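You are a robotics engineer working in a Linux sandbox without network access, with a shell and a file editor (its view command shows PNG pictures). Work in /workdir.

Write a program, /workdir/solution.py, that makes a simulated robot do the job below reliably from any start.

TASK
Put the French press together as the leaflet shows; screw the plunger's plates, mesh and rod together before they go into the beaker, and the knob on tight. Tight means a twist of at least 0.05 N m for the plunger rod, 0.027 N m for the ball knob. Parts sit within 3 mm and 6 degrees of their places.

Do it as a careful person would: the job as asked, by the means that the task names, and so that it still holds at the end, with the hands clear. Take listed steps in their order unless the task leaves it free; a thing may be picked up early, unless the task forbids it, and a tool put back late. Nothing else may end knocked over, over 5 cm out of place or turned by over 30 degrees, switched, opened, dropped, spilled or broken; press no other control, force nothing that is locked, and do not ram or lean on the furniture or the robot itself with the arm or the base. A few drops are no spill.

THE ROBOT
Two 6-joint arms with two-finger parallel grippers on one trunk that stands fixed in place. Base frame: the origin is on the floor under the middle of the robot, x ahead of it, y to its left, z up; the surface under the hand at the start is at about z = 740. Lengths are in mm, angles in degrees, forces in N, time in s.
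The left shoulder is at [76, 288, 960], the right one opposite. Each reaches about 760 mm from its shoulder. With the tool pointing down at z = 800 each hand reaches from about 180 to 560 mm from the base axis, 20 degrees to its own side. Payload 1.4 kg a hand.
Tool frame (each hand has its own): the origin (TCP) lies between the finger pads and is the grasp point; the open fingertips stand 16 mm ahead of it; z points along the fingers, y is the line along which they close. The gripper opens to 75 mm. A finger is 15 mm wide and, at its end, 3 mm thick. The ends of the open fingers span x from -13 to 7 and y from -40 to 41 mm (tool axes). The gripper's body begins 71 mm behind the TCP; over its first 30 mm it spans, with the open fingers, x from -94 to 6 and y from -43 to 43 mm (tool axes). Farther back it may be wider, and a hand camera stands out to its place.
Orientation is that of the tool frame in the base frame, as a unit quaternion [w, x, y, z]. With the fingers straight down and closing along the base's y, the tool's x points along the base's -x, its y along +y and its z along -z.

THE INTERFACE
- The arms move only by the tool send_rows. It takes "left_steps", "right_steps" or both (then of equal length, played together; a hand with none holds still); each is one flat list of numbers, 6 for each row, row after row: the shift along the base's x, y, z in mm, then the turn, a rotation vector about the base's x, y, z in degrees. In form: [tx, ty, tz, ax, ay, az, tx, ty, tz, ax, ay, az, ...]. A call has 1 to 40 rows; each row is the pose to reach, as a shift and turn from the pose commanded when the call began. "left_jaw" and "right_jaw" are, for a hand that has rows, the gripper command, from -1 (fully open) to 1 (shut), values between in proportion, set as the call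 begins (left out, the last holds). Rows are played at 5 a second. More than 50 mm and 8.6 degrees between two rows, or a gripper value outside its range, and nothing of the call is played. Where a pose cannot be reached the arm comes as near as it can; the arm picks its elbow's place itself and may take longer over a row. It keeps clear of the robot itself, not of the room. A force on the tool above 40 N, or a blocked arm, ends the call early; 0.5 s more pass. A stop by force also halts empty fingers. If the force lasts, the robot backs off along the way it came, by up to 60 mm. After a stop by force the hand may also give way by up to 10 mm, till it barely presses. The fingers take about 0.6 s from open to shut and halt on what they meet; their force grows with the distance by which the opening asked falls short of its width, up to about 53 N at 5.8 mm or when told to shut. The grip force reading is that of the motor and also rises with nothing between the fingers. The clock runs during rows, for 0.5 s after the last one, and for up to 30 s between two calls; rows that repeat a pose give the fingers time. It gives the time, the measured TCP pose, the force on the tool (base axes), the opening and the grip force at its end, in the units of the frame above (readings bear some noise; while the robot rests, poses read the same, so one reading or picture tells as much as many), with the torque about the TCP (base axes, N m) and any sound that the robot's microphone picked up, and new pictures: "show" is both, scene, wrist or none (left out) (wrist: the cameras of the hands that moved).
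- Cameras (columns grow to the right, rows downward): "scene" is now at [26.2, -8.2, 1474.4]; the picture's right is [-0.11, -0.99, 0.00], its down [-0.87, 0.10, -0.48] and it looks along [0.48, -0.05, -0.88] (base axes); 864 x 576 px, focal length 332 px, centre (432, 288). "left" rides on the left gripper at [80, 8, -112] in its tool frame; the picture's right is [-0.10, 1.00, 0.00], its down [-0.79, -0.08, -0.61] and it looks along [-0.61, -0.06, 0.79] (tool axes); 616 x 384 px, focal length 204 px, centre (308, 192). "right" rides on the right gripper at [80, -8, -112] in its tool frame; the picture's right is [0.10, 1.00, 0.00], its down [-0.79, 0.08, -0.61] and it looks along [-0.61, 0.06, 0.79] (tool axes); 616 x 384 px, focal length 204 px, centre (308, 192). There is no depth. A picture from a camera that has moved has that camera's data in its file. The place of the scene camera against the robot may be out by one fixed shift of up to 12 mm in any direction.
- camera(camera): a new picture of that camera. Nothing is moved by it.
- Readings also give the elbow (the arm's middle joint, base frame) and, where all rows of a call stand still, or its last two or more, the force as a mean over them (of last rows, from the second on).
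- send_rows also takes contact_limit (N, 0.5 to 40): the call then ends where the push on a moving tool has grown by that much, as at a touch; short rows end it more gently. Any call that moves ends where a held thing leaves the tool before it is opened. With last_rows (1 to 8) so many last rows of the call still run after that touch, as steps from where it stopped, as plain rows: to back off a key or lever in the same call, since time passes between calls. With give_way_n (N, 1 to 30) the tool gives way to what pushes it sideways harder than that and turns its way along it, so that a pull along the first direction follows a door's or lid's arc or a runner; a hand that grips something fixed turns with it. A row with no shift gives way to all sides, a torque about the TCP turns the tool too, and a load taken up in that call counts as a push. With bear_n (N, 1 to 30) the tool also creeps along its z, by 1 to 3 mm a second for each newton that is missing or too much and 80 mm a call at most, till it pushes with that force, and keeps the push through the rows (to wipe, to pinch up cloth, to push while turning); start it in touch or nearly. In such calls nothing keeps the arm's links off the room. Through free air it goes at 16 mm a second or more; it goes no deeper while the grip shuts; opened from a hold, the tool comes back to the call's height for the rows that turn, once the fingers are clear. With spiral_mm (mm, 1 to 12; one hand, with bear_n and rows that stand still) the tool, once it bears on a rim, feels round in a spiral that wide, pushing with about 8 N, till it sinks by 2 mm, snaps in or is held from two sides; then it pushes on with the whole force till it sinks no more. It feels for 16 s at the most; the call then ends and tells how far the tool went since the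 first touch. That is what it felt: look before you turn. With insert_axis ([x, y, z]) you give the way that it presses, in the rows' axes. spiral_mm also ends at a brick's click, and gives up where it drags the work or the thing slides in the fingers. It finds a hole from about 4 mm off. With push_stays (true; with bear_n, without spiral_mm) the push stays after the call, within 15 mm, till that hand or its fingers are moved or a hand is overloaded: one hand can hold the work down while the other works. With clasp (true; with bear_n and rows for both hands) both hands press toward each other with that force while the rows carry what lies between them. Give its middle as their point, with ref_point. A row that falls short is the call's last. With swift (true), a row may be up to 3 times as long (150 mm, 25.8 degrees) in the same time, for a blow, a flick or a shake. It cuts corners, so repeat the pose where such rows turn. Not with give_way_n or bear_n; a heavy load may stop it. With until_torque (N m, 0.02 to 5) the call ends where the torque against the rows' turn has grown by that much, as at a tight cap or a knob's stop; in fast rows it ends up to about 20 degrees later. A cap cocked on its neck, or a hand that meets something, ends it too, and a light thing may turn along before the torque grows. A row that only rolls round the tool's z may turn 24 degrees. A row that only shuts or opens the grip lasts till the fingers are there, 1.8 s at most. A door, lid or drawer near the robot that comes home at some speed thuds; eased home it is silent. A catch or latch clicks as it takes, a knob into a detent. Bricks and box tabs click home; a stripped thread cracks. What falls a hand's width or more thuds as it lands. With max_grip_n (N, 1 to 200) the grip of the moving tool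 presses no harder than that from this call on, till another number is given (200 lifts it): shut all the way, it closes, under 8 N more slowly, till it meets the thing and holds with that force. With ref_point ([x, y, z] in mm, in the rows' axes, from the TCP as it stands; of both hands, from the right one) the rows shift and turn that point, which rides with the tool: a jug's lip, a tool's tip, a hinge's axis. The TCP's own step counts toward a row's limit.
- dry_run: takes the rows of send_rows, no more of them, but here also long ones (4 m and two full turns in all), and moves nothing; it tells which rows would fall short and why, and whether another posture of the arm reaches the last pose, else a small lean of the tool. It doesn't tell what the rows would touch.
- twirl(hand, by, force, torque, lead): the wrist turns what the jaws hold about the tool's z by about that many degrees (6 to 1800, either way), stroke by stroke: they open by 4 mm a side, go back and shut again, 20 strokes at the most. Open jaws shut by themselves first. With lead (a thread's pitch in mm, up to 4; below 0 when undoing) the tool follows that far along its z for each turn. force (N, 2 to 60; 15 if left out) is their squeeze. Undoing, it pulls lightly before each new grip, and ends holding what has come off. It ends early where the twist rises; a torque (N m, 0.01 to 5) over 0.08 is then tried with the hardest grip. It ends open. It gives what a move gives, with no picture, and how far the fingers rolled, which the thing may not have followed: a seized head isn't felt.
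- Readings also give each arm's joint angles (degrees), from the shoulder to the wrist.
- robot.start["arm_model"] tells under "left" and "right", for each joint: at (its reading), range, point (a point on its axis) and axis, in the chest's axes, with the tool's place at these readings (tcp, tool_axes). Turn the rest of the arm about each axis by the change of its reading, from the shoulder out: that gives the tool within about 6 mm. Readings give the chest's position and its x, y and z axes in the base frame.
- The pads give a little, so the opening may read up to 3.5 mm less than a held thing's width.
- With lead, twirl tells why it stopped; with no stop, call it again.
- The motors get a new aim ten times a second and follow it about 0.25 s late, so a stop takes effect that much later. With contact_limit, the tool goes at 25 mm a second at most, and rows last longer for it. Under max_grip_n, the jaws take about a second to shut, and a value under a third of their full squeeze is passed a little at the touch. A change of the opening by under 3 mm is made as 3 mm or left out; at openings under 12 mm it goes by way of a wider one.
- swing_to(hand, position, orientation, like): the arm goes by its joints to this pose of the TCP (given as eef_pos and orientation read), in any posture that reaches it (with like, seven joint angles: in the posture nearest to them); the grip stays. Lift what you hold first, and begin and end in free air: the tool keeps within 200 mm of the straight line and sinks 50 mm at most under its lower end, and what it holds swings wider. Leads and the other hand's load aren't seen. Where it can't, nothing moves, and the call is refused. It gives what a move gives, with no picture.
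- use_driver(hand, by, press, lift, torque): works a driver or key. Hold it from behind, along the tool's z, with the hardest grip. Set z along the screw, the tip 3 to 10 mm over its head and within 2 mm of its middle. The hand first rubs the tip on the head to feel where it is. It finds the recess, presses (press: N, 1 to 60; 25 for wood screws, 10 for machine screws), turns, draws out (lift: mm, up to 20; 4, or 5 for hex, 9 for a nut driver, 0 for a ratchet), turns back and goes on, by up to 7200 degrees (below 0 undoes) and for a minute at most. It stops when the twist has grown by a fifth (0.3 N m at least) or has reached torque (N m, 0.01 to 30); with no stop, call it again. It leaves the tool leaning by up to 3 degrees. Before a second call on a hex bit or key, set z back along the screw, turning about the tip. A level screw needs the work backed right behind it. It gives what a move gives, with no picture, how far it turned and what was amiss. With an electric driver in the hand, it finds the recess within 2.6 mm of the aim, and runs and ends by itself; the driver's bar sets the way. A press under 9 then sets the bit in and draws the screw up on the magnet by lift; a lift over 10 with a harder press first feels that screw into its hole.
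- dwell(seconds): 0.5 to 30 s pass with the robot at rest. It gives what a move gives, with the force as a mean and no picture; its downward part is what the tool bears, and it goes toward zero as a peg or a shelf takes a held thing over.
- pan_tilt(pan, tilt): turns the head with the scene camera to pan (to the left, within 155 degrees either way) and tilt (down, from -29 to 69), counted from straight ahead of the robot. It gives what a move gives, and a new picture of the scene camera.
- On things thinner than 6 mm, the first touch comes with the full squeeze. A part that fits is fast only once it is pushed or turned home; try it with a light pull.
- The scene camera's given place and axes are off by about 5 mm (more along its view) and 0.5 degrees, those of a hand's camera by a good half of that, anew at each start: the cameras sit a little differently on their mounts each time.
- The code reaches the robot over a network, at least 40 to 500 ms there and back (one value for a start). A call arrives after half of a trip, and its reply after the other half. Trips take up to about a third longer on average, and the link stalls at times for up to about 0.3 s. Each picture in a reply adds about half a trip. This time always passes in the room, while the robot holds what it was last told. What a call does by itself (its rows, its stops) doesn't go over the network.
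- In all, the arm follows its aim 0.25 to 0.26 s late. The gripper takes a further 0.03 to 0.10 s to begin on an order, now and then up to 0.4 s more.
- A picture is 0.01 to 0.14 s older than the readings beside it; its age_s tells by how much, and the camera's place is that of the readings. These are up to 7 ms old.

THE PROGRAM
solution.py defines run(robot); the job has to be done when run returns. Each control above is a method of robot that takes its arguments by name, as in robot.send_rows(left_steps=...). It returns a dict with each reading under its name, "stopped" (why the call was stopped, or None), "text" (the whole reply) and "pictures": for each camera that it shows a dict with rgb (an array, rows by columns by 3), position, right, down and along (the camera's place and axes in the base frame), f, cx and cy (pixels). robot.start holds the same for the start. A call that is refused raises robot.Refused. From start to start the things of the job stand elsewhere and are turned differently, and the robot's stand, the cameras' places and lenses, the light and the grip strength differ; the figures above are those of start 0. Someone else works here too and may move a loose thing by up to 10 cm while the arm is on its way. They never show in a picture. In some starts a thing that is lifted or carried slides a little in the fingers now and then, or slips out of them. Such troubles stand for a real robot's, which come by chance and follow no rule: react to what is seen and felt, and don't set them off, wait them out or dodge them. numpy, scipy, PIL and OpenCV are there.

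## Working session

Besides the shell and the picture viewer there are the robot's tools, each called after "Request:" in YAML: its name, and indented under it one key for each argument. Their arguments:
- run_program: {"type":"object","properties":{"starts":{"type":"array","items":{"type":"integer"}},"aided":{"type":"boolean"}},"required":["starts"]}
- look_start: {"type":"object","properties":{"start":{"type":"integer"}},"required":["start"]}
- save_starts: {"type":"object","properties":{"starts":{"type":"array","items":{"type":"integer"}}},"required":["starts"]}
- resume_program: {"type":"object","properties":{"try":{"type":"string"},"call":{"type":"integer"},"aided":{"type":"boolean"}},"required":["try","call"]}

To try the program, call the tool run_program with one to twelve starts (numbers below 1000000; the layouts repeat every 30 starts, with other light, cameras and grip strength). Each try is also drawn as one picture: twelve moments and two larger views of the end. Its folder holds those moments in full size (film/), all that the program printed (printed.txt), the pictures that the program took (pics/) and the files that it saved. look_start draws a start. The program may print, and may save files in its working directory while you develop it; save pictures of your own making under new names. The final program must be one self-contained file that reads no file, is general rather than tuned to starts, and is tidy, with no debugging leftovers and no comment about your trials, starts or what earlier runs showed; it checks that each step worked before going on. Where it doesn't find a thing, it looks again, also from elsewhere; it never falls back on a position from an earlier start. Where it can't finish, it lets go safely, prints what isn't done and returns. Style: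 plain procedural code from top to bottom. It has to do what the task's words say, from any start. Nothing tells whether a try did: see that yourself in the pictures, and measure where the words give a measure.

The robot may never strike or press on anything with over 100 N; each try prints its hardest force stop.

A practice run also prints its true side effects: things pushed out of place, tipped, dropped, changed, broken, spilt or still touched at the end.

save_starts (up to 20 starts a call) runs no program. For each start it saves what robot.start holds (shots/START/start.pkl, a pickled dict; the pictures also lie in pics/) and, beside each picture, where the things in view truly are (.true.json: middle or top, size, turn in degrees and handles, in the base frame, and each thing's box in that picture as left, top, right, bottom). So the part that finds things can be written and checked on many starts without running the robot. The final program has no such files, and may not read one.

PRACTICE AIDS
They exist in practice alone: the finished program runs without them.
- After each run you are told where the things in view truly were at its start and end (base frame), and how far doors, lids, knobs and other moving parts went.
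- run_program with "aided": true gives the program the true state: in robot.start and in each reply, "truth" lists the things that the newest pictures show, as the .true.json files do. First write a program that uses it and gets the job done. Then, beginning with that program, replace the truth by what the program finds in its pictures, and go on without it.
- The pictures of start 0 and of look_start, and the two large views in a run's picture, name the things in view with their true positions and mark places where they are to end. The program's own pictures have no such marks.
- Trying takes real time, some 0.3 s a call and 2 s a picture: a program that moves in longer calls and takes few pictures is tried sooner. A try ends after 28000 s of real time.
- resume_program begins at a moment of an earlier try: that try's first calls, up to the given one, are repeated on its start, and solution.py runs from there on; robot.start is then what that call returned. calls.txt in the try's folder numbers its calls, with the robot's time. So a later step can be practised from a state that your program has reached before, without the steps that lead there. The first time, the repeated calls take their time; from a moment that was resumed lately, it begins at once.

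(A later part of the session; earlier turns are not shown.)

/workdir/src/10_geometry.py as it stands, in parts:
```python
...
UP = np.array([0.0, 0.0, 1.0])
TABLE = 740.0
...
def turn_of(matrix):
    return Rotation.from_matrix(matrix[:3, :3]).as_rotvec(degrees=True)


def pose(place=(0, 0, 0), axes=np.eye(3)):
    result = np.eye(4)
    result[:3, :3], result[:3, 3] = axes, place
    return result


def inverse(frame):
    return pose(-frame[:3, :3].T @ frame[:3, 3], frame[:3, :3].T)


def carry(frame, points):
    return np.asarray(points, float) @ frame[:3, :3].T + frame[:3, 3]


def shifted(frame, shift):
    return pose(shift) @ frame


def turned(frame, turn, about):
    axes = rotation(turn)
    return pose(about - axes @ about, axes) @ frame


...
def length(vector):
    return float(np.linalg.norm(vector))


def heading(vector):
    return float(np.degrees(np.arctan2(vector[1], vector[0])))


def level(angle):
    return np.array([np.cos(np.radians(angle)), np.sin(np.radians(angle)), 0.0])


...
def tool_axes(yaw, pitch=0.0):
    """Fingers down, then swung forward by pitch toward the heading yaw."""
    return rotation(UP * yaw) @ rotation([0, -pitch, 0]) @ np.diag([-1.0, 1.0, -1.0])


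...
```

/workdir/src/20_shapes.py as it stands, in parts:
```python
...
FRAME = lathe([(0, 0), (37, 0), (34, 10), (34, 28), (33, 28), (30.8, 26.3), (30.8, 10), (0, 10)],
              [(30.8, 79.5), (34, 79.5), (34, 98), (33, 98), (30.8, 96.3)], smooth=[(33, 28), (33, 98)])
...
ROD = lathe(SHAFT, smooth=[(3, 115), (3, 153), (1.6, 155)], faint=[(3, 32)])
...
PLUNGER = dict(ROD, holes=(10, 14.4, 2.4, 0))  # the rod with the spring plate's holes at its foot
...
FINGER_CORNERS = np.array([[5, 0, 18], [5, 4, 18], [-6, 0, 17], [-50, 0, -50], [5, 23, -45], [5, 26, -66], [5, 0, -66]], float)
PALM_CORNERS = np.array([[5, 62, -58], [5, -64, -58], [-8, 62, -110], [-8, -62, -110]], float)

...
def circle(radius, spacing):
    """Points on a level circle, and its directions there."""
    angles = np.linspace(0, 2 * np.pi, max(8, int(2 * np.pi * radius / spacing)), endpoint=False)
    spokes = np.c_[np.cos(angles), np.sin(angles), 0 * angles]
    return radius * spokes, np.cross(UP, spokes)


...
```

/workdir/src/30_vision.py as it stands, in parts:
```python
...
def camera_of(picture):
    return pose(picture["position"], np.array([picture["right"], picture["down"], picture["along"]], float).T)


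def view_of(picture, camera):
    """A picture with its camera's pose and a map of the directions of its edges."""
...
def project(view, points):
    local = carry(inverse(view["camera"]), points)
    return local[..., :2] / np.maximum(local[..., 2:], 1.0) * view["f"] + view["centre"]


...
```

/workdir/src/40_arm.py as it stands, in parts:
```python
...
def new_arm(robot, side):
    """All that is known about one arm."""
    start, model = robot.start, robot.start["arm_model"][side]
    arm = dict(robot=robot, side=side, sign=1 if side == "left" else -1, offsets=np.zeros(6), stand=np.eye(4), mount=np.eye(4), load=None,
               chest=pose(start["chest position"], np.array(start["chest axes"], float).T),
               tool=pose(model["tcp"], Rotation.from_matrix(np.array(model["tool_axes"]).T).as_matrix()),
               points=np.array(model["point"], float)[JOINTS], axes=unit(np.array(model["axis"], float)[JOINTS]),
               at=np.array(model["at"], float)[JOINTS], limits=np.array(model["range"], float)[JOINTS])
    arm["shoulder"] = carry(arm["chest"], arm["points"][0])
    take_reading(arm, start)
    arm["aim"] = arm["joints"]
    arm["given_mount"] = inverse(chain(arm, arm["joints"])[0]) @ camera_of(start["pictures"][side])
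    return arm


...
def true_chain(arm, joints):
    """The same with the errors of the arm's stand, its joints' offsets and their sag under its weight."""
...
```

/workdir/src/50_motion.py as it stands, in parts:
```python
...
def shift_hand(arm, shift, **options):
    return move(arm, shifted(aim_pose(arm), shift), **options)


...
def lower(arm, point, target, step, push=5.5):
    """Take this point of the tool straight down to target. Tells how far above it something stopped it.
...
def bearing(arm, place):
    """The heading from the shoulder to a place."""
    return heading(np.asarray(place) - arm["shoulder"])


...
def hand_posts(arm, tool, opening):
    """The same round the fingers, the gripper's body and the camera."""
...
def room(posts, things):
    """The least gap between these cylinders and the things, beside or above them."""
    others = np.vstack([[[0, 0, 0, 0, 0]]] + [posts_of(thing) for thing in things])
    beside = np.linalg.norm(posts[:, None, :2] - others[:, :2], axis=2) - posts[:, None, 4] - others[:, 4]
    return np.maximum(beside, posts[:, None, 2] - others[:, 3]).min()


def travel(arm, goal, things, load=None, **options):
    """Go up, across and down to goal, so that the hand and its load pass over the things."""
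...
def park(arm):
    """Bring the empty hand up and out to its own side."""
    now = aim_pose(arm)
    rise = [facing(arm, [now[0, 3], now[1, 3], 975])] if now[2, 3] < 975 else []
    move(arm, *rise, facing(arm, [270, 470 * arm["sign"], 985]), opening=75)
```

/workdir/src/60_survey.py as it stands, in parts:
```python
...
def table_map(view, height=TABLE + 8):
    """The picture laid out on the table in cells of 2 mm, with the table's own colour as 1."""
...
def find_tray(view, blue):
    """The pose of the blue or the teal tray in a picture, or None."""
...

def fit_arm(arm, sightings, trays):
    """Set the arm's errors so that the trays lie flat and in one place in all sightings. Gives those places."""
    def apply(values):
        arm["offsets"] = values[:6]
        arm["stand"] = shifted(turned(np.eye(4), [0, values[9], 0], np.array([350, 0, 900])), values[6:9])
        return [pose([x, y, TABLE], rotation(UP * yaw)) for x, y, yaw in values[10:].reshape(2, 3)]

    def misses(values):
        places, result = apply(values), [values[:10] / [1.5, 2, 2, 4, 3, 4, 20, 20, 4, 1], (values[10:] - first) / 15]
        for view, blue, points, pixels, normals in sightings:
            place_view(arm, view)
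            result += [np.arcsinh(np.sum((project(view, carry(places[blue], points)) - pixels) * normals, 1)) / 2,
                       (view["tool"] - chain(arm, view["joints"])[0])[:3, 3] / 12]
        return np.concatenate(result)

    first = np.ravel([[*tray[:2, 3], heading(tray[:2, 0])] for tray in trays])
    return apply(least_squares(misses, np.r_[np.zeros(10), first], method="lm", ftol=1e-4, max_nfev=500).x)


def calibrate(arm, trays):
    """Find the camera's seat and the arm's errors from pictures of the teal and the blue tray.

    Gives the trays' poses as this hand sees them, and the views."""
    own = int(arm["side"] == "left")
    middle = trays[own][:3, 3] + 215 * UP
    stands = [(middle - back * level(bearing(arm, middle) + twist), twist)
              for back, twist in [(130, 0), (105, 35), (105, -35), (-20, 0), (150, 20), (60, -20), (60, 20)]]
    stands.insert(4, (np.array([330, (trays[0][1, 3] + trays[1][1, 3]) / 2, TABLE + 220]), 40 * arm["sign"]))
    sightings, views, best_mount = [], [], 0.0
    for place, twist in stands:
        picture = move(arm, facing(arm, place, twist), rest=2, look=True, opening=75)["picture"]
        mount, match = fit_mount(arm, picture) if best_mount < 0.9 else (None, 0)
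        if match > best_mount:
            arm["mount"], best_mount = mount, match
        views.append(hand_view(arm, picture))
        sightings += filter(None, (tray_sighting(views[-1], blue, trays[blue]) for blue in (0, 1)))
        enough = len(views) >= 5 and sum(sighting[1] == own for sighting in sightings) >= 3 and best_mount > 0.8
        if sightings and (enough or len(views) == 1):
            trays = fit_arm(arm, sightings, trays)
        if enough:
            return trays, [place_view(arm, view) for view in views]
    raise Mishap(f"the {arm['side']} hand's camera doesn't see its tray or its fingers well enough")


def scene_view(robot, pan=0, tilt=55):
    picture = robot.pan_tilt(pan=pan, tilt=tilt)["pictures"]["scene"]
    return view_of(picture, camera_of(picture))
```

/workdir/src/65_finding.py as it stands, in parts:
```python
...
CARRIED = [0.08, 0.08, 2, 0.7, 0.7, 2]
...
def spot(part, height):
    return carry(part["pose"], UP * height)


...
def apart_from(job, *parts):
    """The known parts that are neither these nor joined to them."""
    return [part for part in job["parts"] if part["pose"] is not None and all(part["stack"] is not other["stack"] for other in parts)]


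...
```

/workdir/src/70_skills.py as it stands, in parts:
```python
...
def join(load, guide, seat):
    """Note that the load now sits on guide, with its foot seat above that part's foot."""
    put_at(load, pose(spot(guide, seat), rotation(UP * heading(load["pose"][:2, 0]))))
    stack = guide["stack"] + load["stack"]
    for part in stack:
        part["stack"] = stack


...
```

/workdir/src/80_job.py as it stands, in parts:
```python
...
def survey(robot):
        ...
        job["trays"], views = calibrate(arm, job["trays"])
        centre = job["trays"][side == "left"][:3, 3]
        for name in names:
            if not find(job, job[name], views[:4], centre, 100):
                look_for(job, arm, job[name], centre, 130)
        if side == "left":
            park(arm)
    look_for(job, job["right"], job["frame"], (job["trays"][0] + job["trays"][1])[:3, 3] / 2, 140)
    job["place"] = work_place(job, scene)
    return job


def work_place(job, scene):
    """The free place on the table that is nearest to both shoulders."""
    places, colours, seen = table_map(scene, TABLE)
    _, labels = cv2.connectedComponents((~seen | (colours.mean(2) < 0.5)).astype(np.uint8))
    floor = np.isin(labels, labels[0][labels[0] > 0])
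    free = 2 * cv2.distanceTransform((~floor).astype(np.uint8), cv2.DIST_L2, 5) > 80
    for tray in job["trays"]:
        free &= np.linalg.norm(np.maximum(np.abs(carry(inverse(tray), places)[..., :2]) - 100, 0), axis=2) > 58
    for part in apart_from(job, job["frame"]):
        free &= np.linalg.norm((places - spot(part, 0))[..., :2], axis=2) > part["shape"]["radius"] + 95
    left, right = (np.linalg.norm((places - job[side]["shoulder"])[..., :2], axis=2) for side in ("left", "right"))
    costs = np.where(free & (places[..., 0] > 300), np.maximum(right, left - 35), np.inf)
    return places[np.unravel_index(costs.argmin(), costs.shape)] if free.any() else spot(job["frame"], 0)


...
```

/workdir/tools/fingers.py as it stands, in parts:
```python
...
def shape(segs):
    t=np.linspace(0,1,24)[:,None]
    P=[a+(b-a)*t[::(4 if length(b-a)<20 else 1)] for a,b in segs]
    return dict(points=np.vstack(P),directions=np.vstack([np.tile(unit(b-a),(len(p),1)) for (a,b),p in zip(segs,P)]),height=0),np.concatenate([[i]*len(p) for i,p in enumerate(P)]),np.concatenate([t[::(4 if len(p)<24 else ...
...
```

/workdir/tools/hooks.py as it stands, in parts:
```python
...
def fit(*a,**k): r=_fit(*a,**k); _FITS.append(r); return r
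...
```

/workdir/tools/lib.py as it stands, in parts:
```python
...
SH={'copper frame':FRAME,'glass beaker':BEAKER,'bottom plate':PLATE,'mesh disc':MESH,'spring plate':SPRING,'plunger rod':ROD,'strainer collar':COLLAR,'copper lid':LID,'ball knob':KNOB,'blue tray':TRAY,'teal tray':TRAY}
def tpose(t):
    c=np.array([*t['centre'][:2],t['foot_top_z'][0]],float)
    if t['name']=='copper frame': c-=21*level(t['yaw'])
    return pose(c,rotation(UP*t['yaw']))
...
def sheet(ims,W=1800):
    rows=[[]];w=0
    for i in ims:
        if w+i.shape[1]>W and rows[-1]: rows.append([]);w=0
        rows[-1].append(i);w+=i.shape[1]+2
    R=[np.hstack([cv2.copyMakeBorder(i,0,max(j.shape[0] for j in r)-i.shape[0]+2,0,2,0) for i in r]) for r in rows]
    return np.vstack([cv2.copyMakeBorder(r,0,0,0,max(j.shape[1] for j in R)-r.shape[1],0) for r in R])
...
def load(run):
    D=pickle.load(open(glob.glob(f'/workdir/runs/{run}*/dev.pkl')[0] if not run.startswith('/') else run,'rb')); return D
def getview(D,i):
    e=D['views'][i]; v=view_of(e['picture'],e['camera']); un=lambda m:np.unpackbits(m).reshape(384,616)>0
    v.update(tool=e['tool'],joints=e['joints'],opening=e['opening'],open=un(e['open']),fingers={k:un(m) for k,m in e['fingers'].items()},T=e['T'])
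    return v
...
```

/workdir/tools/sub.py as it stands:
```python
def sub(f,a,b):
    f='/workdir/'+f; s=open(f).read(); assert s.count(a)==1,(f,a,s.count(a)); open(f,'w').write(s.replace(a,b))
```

View /workdir/view/a.png

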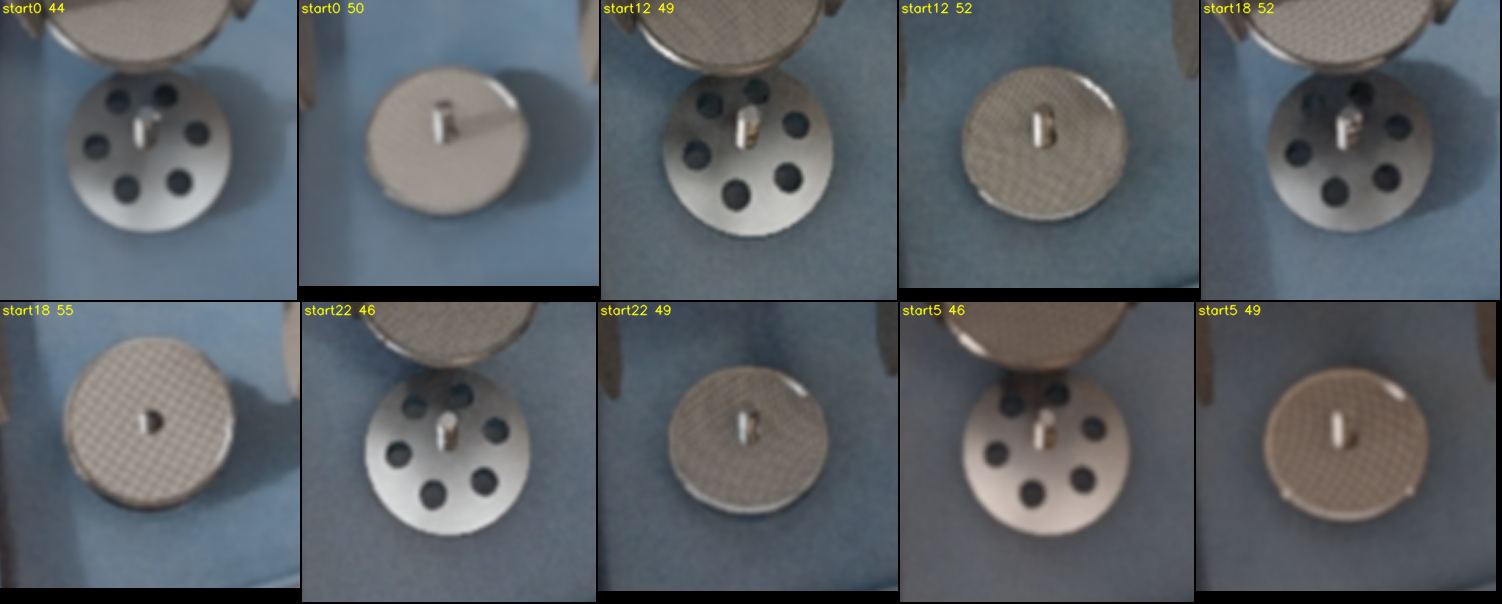

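```bash
cd /workdir && cp -r src /tmp/src_026 && python3 - <<'EOF'
exec(open('tools/sub.py').read())
# ---- survey: touches
sub('src/60_survey.py','''def fit_arm(arm, sightings, trays):
    """Set the arm's errors so that the trays lie flat and in one place in all sightings. Gives those places."""''','''def fit_arm(arm, trays):
    """Set the arm's errors so that the trays lie flat and in one place in all its sightings, and its touches are on the table.

    Gives the trays' places."""''')
sub('src/60_survey.py','''        for view, blue, points, pixels, normals in sightings:
''','''        result.append([(carry(true_chain(arm, joints)[0], FINGERTIP)[2] - TABLE) / 0.3 for joints in arm["touches"]])
        for view, blue, points, pixels, normals in arm["sightings"]:
''')
sub('src/60_survey.py','''sightings, views, best_mount = [], [], 0.0''','''sightings, views, best_mount = arm["sightings"], [], 0.0''')
sub('src/60_survey.py','''fit_arm(arm, sightings, trays)
        if enough''','''fit_arm(arm, trays)
        if enough''')
sub('src/60_survey.py','''def scene_view(''','''def touch_table(arm, places, wish, things):
    """Feel the table with the shut fingers, at the free place nearest to a wished one, and note the readings there."""
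    for place in places[np.argsort(np.linalg.norm(places - wish, axis=1))][:6000:12]:
        tool = pose(place + UP * FINGERTIP[2], tool_axes(bearing(arm, place)))
        if room(hand_posts(arm, tool, 0), things) > 25 and length((place - arm["shoulder"])[:2]) < 465:
            travel(arm, shifted(tool, UP * 22), things, opening=0)
            height = lower(arm, FINGERTIP, place - UP * 16, 4, 4)
            if 2 < height < 30:
                arm["touches"].append(arm["joints"])
            shift_hand(arm, UP * 35, step=12)
            return


def scene_view(''')
sub('src/20_shapes.py','''PALM_CORNERS =''','''FINGERTIP = np.array([0.0, 0.0, 16.3])
PALM_CORNERS =''')
sub('src/40_arm.py','''stand=np.eye(4), mount=np.eye(4), load=None,
''','''stand=np.eye(4), mount=np.eye(4),
               sightings=[], touches=[], load=None,
''')
sub('src/80_job.py','''    job["place"] = work_place(job, scene)
    return job


def work_place(job, scene):
    """The free place on the table that is nearest to both shoulders."""
    places, colours, seen = table_map(scene, TABLE)
    _, labels = cv2.connectedComponents((~seen | (colours.mean(2) < 0.5)).astype(np.uint8))
    floor = np.isin(labels, labels[0][labels[0] > 0])
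    free = 2 * cv2.distanceTransform((~floor).astype(np.uint8), cv2.DIST_L2, 5) > 80
    for tray in job["trays"]:
        free &= np.linalg.norm(np.maximum(np.abs(carry(inverse(tray), places)[..., :2]) - 100, 0), axis=2) > 58
    for part in apart_from(job, job["frame"]):
        free &= np.linalg.norm((places - spot(part, 0))[..., :2], axis=2) > part["shape"]["radius"] + 95
    left, right = (np.linalg.norm((places - job[side]["shoulder"])[..., :2], axis=2) for side in ("left", "right"))
    costs = np.where(free & (places[..., 0] > 300), np.maximum(right, left - 35), np.inf)
    return places[np.unravel_index(costs.argmin(), costs.shape)] if free.any() else spot(job["frame"], 0)
''','''    job["scene"] = scene
    job["place"] = work_place(job)
    for arm in (job["right"], job["left"]):
        outward = level(bearing(arm, job["trays"][arm["side"] == "left"][:3, 3]) + 35 * arm["sign"])
        for radius in (455, 300):
            touch_table(arm, free_places(job, 40, 30), (arm["shoulder"] + radius * outward) * [1, 1, 0] + UP * TABLE, apart_from(job))
        fit_arm(arm, job["trays"])
        park(arm)
    return job


def free_places(job, from_edge, from_trays):
    """The places on the table that keep these distances from its edge and from the trays."""
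    places, colours, seen = table_map(job["scene"], TABLE)
    _, labels = cv2.connectedComponents((~seen | (colours.mean(2) < 0.5)).astype(np.uint8))
    floor = np.isin(labels, labels[0][labels[0] > 0])
    free = 2 * cv2.distanceTransform(np.pad(~floor, 1).astype(np.uint8), cv2.DIST_L2, 5)[1:-1, 1:-1] > from_edge
    for tray in job["trays"]:
        free &= np.linalg.norm(np.maximum(np.abs(carry(inverse(tray), places)[..., :2]) - 100, 0), axis=2) > from_trays
    return places[free]


def work_place(job):
    """The free place on the table that is nearest to both shoulders."""
    places = free_places(job, 80, 58)
    free = places[:, 0] > 300
    for part in apart_from(job, job["frame"]):
        free &= np.linalg.norm((places - spot(part, 0))[:, :2], axis=1) > part["shape"]["radius"] + 95
    left, right = (np.linalg.norm((places - job[side]["shoulder"])[:, :2], axis=1) for side in ("left", "right"))
    return places[free][np.maximum(right, left - 35)[free].argmin()] if free.any() else spot(job["frame"], 0)
''')
EOF
cat > /tmp/free.py <<'EOF'
exec(open('/workdir/tools/lib.py').read())
import json
ims=[]
for s in (0,11,22,12,5,18):
    st=pickle.load(open(f'/workdir/shots/{s}/start.pkl','rb')); p=st['pictures']['scene']
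    im=np.asarray(p['rgb'])[...,::-1]; ims.append(cv2.resize(im,None,fx=.7,fy=.7))
cv2.imwrite('/workdir/view/a.png',sheet(ims,1850))
EOF
python3 /tmp/free.py; ls runs/026_start11 runs/026_start11/pics | head -20
```

```text
runs/026_start11:
calls.txt
dev.pkl
film
film.png
log.txt
pics
printed.txt
solution.py

runs/026_start11/pics:
000_left.json
000_left.png
000_right.json
000_right.png
000_scene.json
000_scene.png
003_scene.json
003_scene.png
004_left.json
```

```bash
cd /workdir && cat > /tmp/free.py <<'EOF'
exec(open('/workdir/tools/lib.py').read())
import json
from PIL import Image
ims=[]
for s in (0,11,22,12,5,18):
    j=json.load(open(f'/workdir/runs/026_start{s}/pics/003_scene.json')); 
    if s==0: print(j)
    p=dict(j,rgb=np.array(Image.open(f'/workdir/runs/026_start{s}/pics/003_scene.png').convert('RGB')))
    sc=view_of(p,camera_of(p)); job=dict(scene=sc,trays=[find_tray(sc,b) for b in (0,1)])
    P=free_places(job,40,30); im=np.ascontiguousarray(p['rgb'][...,::-1])
    for q in project(sc,P[::23]): cv2.circle(im,(int(q[0]),int(q[1])),1,(0,255,0))
    for sg in (1,-1):
        sh=np.array([76,288*sg,740.]); out=level(heading(job['trays'][sg>0][:3,3]-sh)+35*sg)
        for r in (455,300):
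            w=sh+r*out; Q=P[np.linalg.norm((P-sh)[:,:2],axis=1)<465]; q=Q[np.linalg.norm(Q-w,axis=1).argmin()]; print(s,sg,r,q,round(length(q-sh)))
            q=project(sc,q); cv2.circle(im,(int(q[0]),int(q[1])),5,(0,0,255),2)
    ims.append(cv2.resize(im,None,fx=.7,fy=.7))
cv2.imwrite('/workdir/view/a.png',sheet(ims,1850))
EOF
python3 /tmp/free.py
```

```text
Traceback (most recent call last):
  File "/tmp/free.py", line 6, in <module>
    j=json.load(open(f'/workdir/runs/026_start{s}/pics/003_scene.json'));
                ~~~~^^^^^^^^^^^^^^^^^^^^^^^^^^^^^^^^^^^^^^^^^^^^^^^^^^^
FileNotFoundError: [Errno 2] No such file or directory: '/workdir/runs/026_start0/pics/003_scene.json'
```

View /workdir/view/a.png

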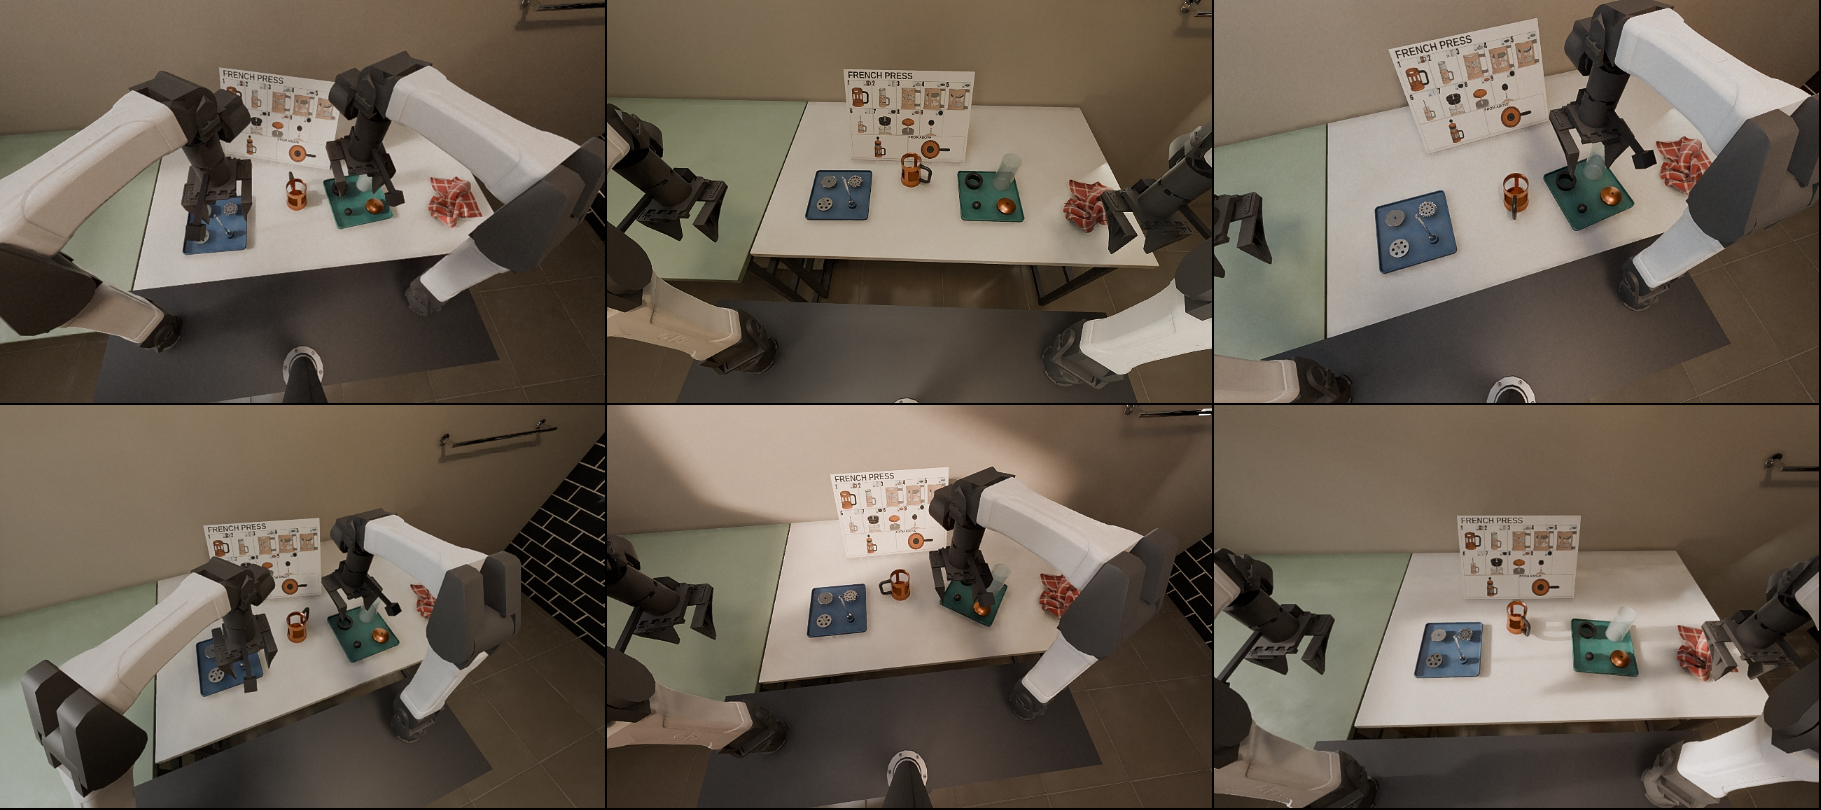

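```bash
cd /workdir && python3 - <<'EOF'
exec(open('tools/sub.py').read())
sub('src/80_job.py','''        outward = level(bearing(arm, job["trays"][arm["side"] == "left"][:3, 3]) + 35 * arm["sign"])
        for radius in (455, 300):
            touch_table(arm, free_places(job, 40, 30), (arm["shoulder"] + radius * outward) * [1, 1, 0] + UP * TABLE, apart_from(job))
''','''        for radius in (455, 300):
            touch_table(arm, free_places(job, 35, 30), radius, job["place"], apart_from(job))
''')
sub('src/60_survey.py','''def touch_table(arm, places, wish, things):
    """Feel the table with the shut fingers, at the free place nearest to a wished one, and note the readings there."""
    for place in places[np.argsort(np.linalg.norm(places - wish, axis=1))][:6000:12]:
        tool = pose(place + UP * FINGERTIP[2], tool_axes(bearing(arm, place)))
        if room(hand_posts(arm, tool, 0), things) > 25 and length((place - arm["shoulder"])[:2]) < 465:
''','''def touch_table(arm, places, radius, near, things):
    """Feel the table with the shut fingers, about radius from the shoulder at one of these places, and note the readings."""
    costs = np.abs(np.linalg.norm((places - arm["shoulder"])[:, :2], axis=1) - radius) + 0.6 * np.linalg.norm(places - near, axis=1)
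    for place in places[np.argsort(costs)[:6000:12]]:
        tool = pose(place + UP * FINGERTIP[2], tool_axes(bearing(arm, place)))
        if room(hand_posts(arm, tool, 0), things) > 25:
''')
EOF
cat > /tmp/free.py <<'EOF'
exec(open('/workdir/tools/lib.py').read())
import json
from PIL import Image
ims=[]
for s in (0,11,22,12,5,18):
    f=sorted(glob.glob(f'/workdir/runs/026_start{s}/pics/*_scene.json'))[1]
    j=json.load(open(f)); 
    if s==0: print(j)
    p=dict(j,rgb=np.array(Image.open(f[:-4]+'png').convert('RGB')))
    sc=view_of(p,camera_of(p)); job=dict(scene=sc,trays=[find_tray(sc,b) for b in (0,1)])
    job['parts']=[dict(pose=tpose(t),shape=SH[n],stack=[n]) for n,t in load(f'026_start{s}')['views'][12]['T'].items() if n in SH and 'tray' not in n]
    job['frame']=[q for q in job['parts'] if q['shape'] is FRAME][0]
    job['left']=dict(shoulder=np.array([76,288,960.]),sign=1);job['right']=dict(shoulder=np.array([76,-288,960.]),sign=-1)
    wp=work_place(job)
    P=free_places(job,35,30); im=np.ascontiguousarray(p['rgb'][...,::-1])
    for q in project(sc,P[::23]): cv2.circle(im,(int(q[0]),int(q[1])),1,(0,255,0))
    for arm in (job['left'],job['right']):
        for radius in (455,300):
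            costs = np.abs(np.linalg.norm((P - arm["shoulder"])[:, :2], axis=1) - radius) + 0.6 * np.linalg.norm(P - wp, axis=1)
            for q in P[np.argsort(costs)[:6000:12]]:
                if room(hand_posts(arm,pose(q+UP*16,tool_axes(bearing(arm,q))),0),job['parts'])>25: break
            print(s,wp,arm['sign'],radius,q,round(length((q-arm['shoulder'])[:2])))
            q=project(sc,q); cv2.circle(im,(int(q[0]),int(q[1])),5,(0,0,255) if arm['sign']>0 else (255,0,0),2)
    ims.append(cv2.resize(im,None,fx=.7,fy=.7))
cv2.imwrite('/workdir/view/a.png',sheet(ims,1850))
EOF
python3 /tmp/free.py
```

```text
{'position': [35.0, 0.1, 1482.8], 'right': [0.0007, -1.0, 0.0], 'down': [-0.8195, -0.0006, -0.5731], 'along': [0.5731, 0.0004, -0.8195], 'f': 332.2, 'cx': 432.0, 'cy': 288.0, 'age_s': 0.09}
0 [302. -22. 740.] 1 455 [316. -96. 740.] 453
0 [302. -22. 740.] 1 300 [256.  48. 740.] 300
0 [302. -22. 740.] -1 455 [352.  66. 740.] 449
0 [302. -22. 740.] -1 300 [258. -48. 740.] 301
11 [386. -26. 740.] 1 455 [394. -36. 740.] 454
11 [386. -26. 740.] 1 300 [340. 106. 740.] 321
11 [386. -26. 740.] -1 455 [426.   2. 740.] 455
11 [386. -26. 740.] -1 300 [ 340. -120.  740.] 313
22 [302. -22. 740.] 1 455 [ 226. -142.  740.] 455
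22 [302. -22. 740.] 1 300 [256.  48. 740.] 300
22 [302. -22. 740.] -1 455 [440.  -2. 740.] 463
22 [302. -22. 740.] -1 300 [258. -48. 740.] 301
12 [302. -56. 740.] 1 455 [ 302. -104.  740.] 452
12 [302. -56. 740.] 1 300 [242.  38. 740.] 300
12 [302. -56. 740.] -1 455 [306. 100. 740.] 451
12 [302. -56. 740.] -1 300 [284. -72. 740.] 300
5 [308. -22. 740.] 1 455 [346. -78. 740.] 455
5 [308. -22. 740.] 1 300 [264.  54. 740.] 300
5 [308. -22. 740.] -1 455 [338.  36. 740.] 417
5 [308. -22. 740.] -1 300 [274. -62. 740.] 300
18 [302. -22. 740.] 1 455 [346. -78. 740.] 455
18 [302. -22. 740.] 1 300 [256.  48. 740.] 300
18 [302. -22. 740.] -1 455 [352.  26. 740.] 418
18 [302. -22. 740.] -1 300 [272. -60. 740.] 301
```

```bash
cd /workdir && cat > /tmp/held.py <<'EOF'
exec(open('/workdir/tools/lib.py').read())
from multiprocessing import Pool
GR={'copper frame':89,'glass beaker':113,'mesh disc':1,'spring plate':3,'plunger rod':125,'strainer collar':21,'copper lid':12,'ball knob':12.3}
def job(r):
    D=load(r); out={}
    for i,e in enumerate(D['views']):
        for f in e['fits']:
            if not f[2] or f[0] not in sys.argv[1].split(','): continue
            v=getview(D,i); shape=SH[f[0]]; fr=f[1]; g=GR[f[0]]
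            if shape is ROD and e['T']['bottom plate']['foot_top_z'][0]>745: shape=PLUNGER
            hid=[(SH[o[0]],o[1]) for o in e['fits'] if not o[2]]
            a=fit(v,shape,fr,CARRIED,hid,(3,2,1.5,1.5),pivot=UP*g)
            step=np.degrees(3.5/max(shape['radius'],g)); best=(0,0,0)
            for rise in (0,4,-4,-8,-12,-17):
                for k in range(-3,4):
                    c=shifted(turned(fr,v['tool'][:3,1]*k*step,carry(fr,UP*g)),UP*rise)
                    b=fit(v,shape,c,CARRIED,hid,(3,2,1.5),pivot=UP*g)
                    if length((b[0]-a[0])[:3,3])>2.5 or length(turn_of(b[0]@inverse(a[0])))>step*.7: best=max(best,(b[1],rise,k))
            out.setdefault(f[0],[]).append(f"{i}:{a[1]:.2f}/{best[0]:.2f}")
    return '\n'.join(f"{r} {k}: "+' '.join(v) for k,v in out.items())
with Pool(2) as p:
    for l in p.imap(job,sys.argv[2:]): print(l,flush=True)
EOF
time OMP_NUM_THREADS=1 python3 /tmp/held.py "mesh disc,spring plate,plunger rod,strainer collar,copper lid,ball knob" 026_start0 026_start12 026_start18 026_start22 026_start5 022_start25
```

```text
026_start0 mesh disc: 42:0.73/0.60 43:0.65/0.56 44:0.82/0.66 45:0.80/0.61 46:0.81/0.63 47:0.82/0.60 48:0.21/0.87 49:0.15/0.66
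026_start0 spring plate: 54:0.74/0.58 55:0.67/0.59 56:0.24/0.33 57:0.25/0.35 58:0.23/0.31
026_start12 mesh disc: 47:0.68/0.61 48:0.82/0.52 49:0.13/0.35 50:0.80/0.55 51:0.78/0.61
026_start12 spring plate: 56:0.34/0.36 57:0.80/0.48 58:0.80/0.51 59:0.81/0.47 60:0.77/0.45
026_start12 plunger rod: 65:0.44/0.57 66:0.68/0.66 67:0.67/0.65 68:0.68/0.71 69:0.66/0.62 92:0.57/0.55 93:0.75/0.79 94:0.81/0.82 95:0.80/0.81 96:0.82/0.81
026_start18 mesh disc: 50:0.47/0.61 51:0.12/0.49 52:0.81/0.61 53:0.79/0.54 54:0.82/0.60
026_start18 spring plate: 59:0.45/0.49 60:0.20/0.34 61:0.26/0.33 62:0.17/0.33
026_start22 mesh disc: 44:0.81/0.61 45:0.82/0.59 46:0.86/0.46 47:0.79/0.47 48:0.78/0.52
026_start22 spring plate: 53:0.92/0.54 54:0.85/0.51 55:0.73/0.48 56:0.86/0.51 57:0.86/0.53
026_start22 plunger rod: 62:0.58/0.68 63:0.59/0.55 64:0.73/0.73 65:0.69/0.66 66:0.59/0.62 95:0.72/0.70 96:0.80/0.83 97:0.77/0.80 98:0.77/0.77 99:0.75/0.80 100:0.76/0.77 101:0.76/0.74 102:0.78/0.77
026_start22 strainer collar: 117:0.20/0.20
026_start5 mesh disc: 44:0.79/0.51 45:0.08/0.33 46:0.79/0.62 47:0.73/0.62 48:0.16/0.37
026_start5 spring plate: 53:0.94/0.52 54:0.85/0.43 55:0.84/0.50 56:0.86/0.52 57:0.87/0.51
026_start5 plunger rod: 62:0.48/0.62 63:0.51/0.60 64:0.68/0.71 65:0.68/0.78 66:0.58/0.72 67:0.65/0.76
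022_start25 plunger rod: 4:0.71/0.71 5:0.89/0.87 6:0.87/0.85 7:0.87/0.86 8:0.85/0.85 9:0.86/0.82 10:0.87/0.84 11:0.86/0.84
022_start25 strainer collar: 16:0.49/0.39 17:0.66/0.41 18:0.75/0.46 19:0.76/0.45 20:0.71/0.41 21:0.74/0.41 22:0.74/0.42 23:0.73/0.43
022_start25 copper lid: 28:0.83/0.55 29:0.89/0.56 30:0.92/0.62 31:0.87/0.56 32:0.87/0.56 33:0.87/0.54
022_start25 ball knob: 38:0.30/0.50 39:0.70/0.81 40:0.60/0.78 41:0.65/0.79 42:0.67/0.82 43:0.69/0.85 44:0.68/0.81 45:0.68/0.78 46:0.39/0.70 47:0.38/0.71 48:0.42/0.73 49:0.76/0.93 50:0.74/0.92 51:0.76/0.90 52:0.77/0.91 53:0.76/0.92 54:0.75/0.92 55:0.74/0.92 56:0.72/0.88 57:0.72/0.88 58:0.74/0.94 59:0.46/0.45 60:0.75/0.90 61:0.75/0.90 62:0.76/0.90 63:0.77/0.93 64:0.50/0.51
real	1m16.995s
user	1m49.101s
sys	0m0.606s
```

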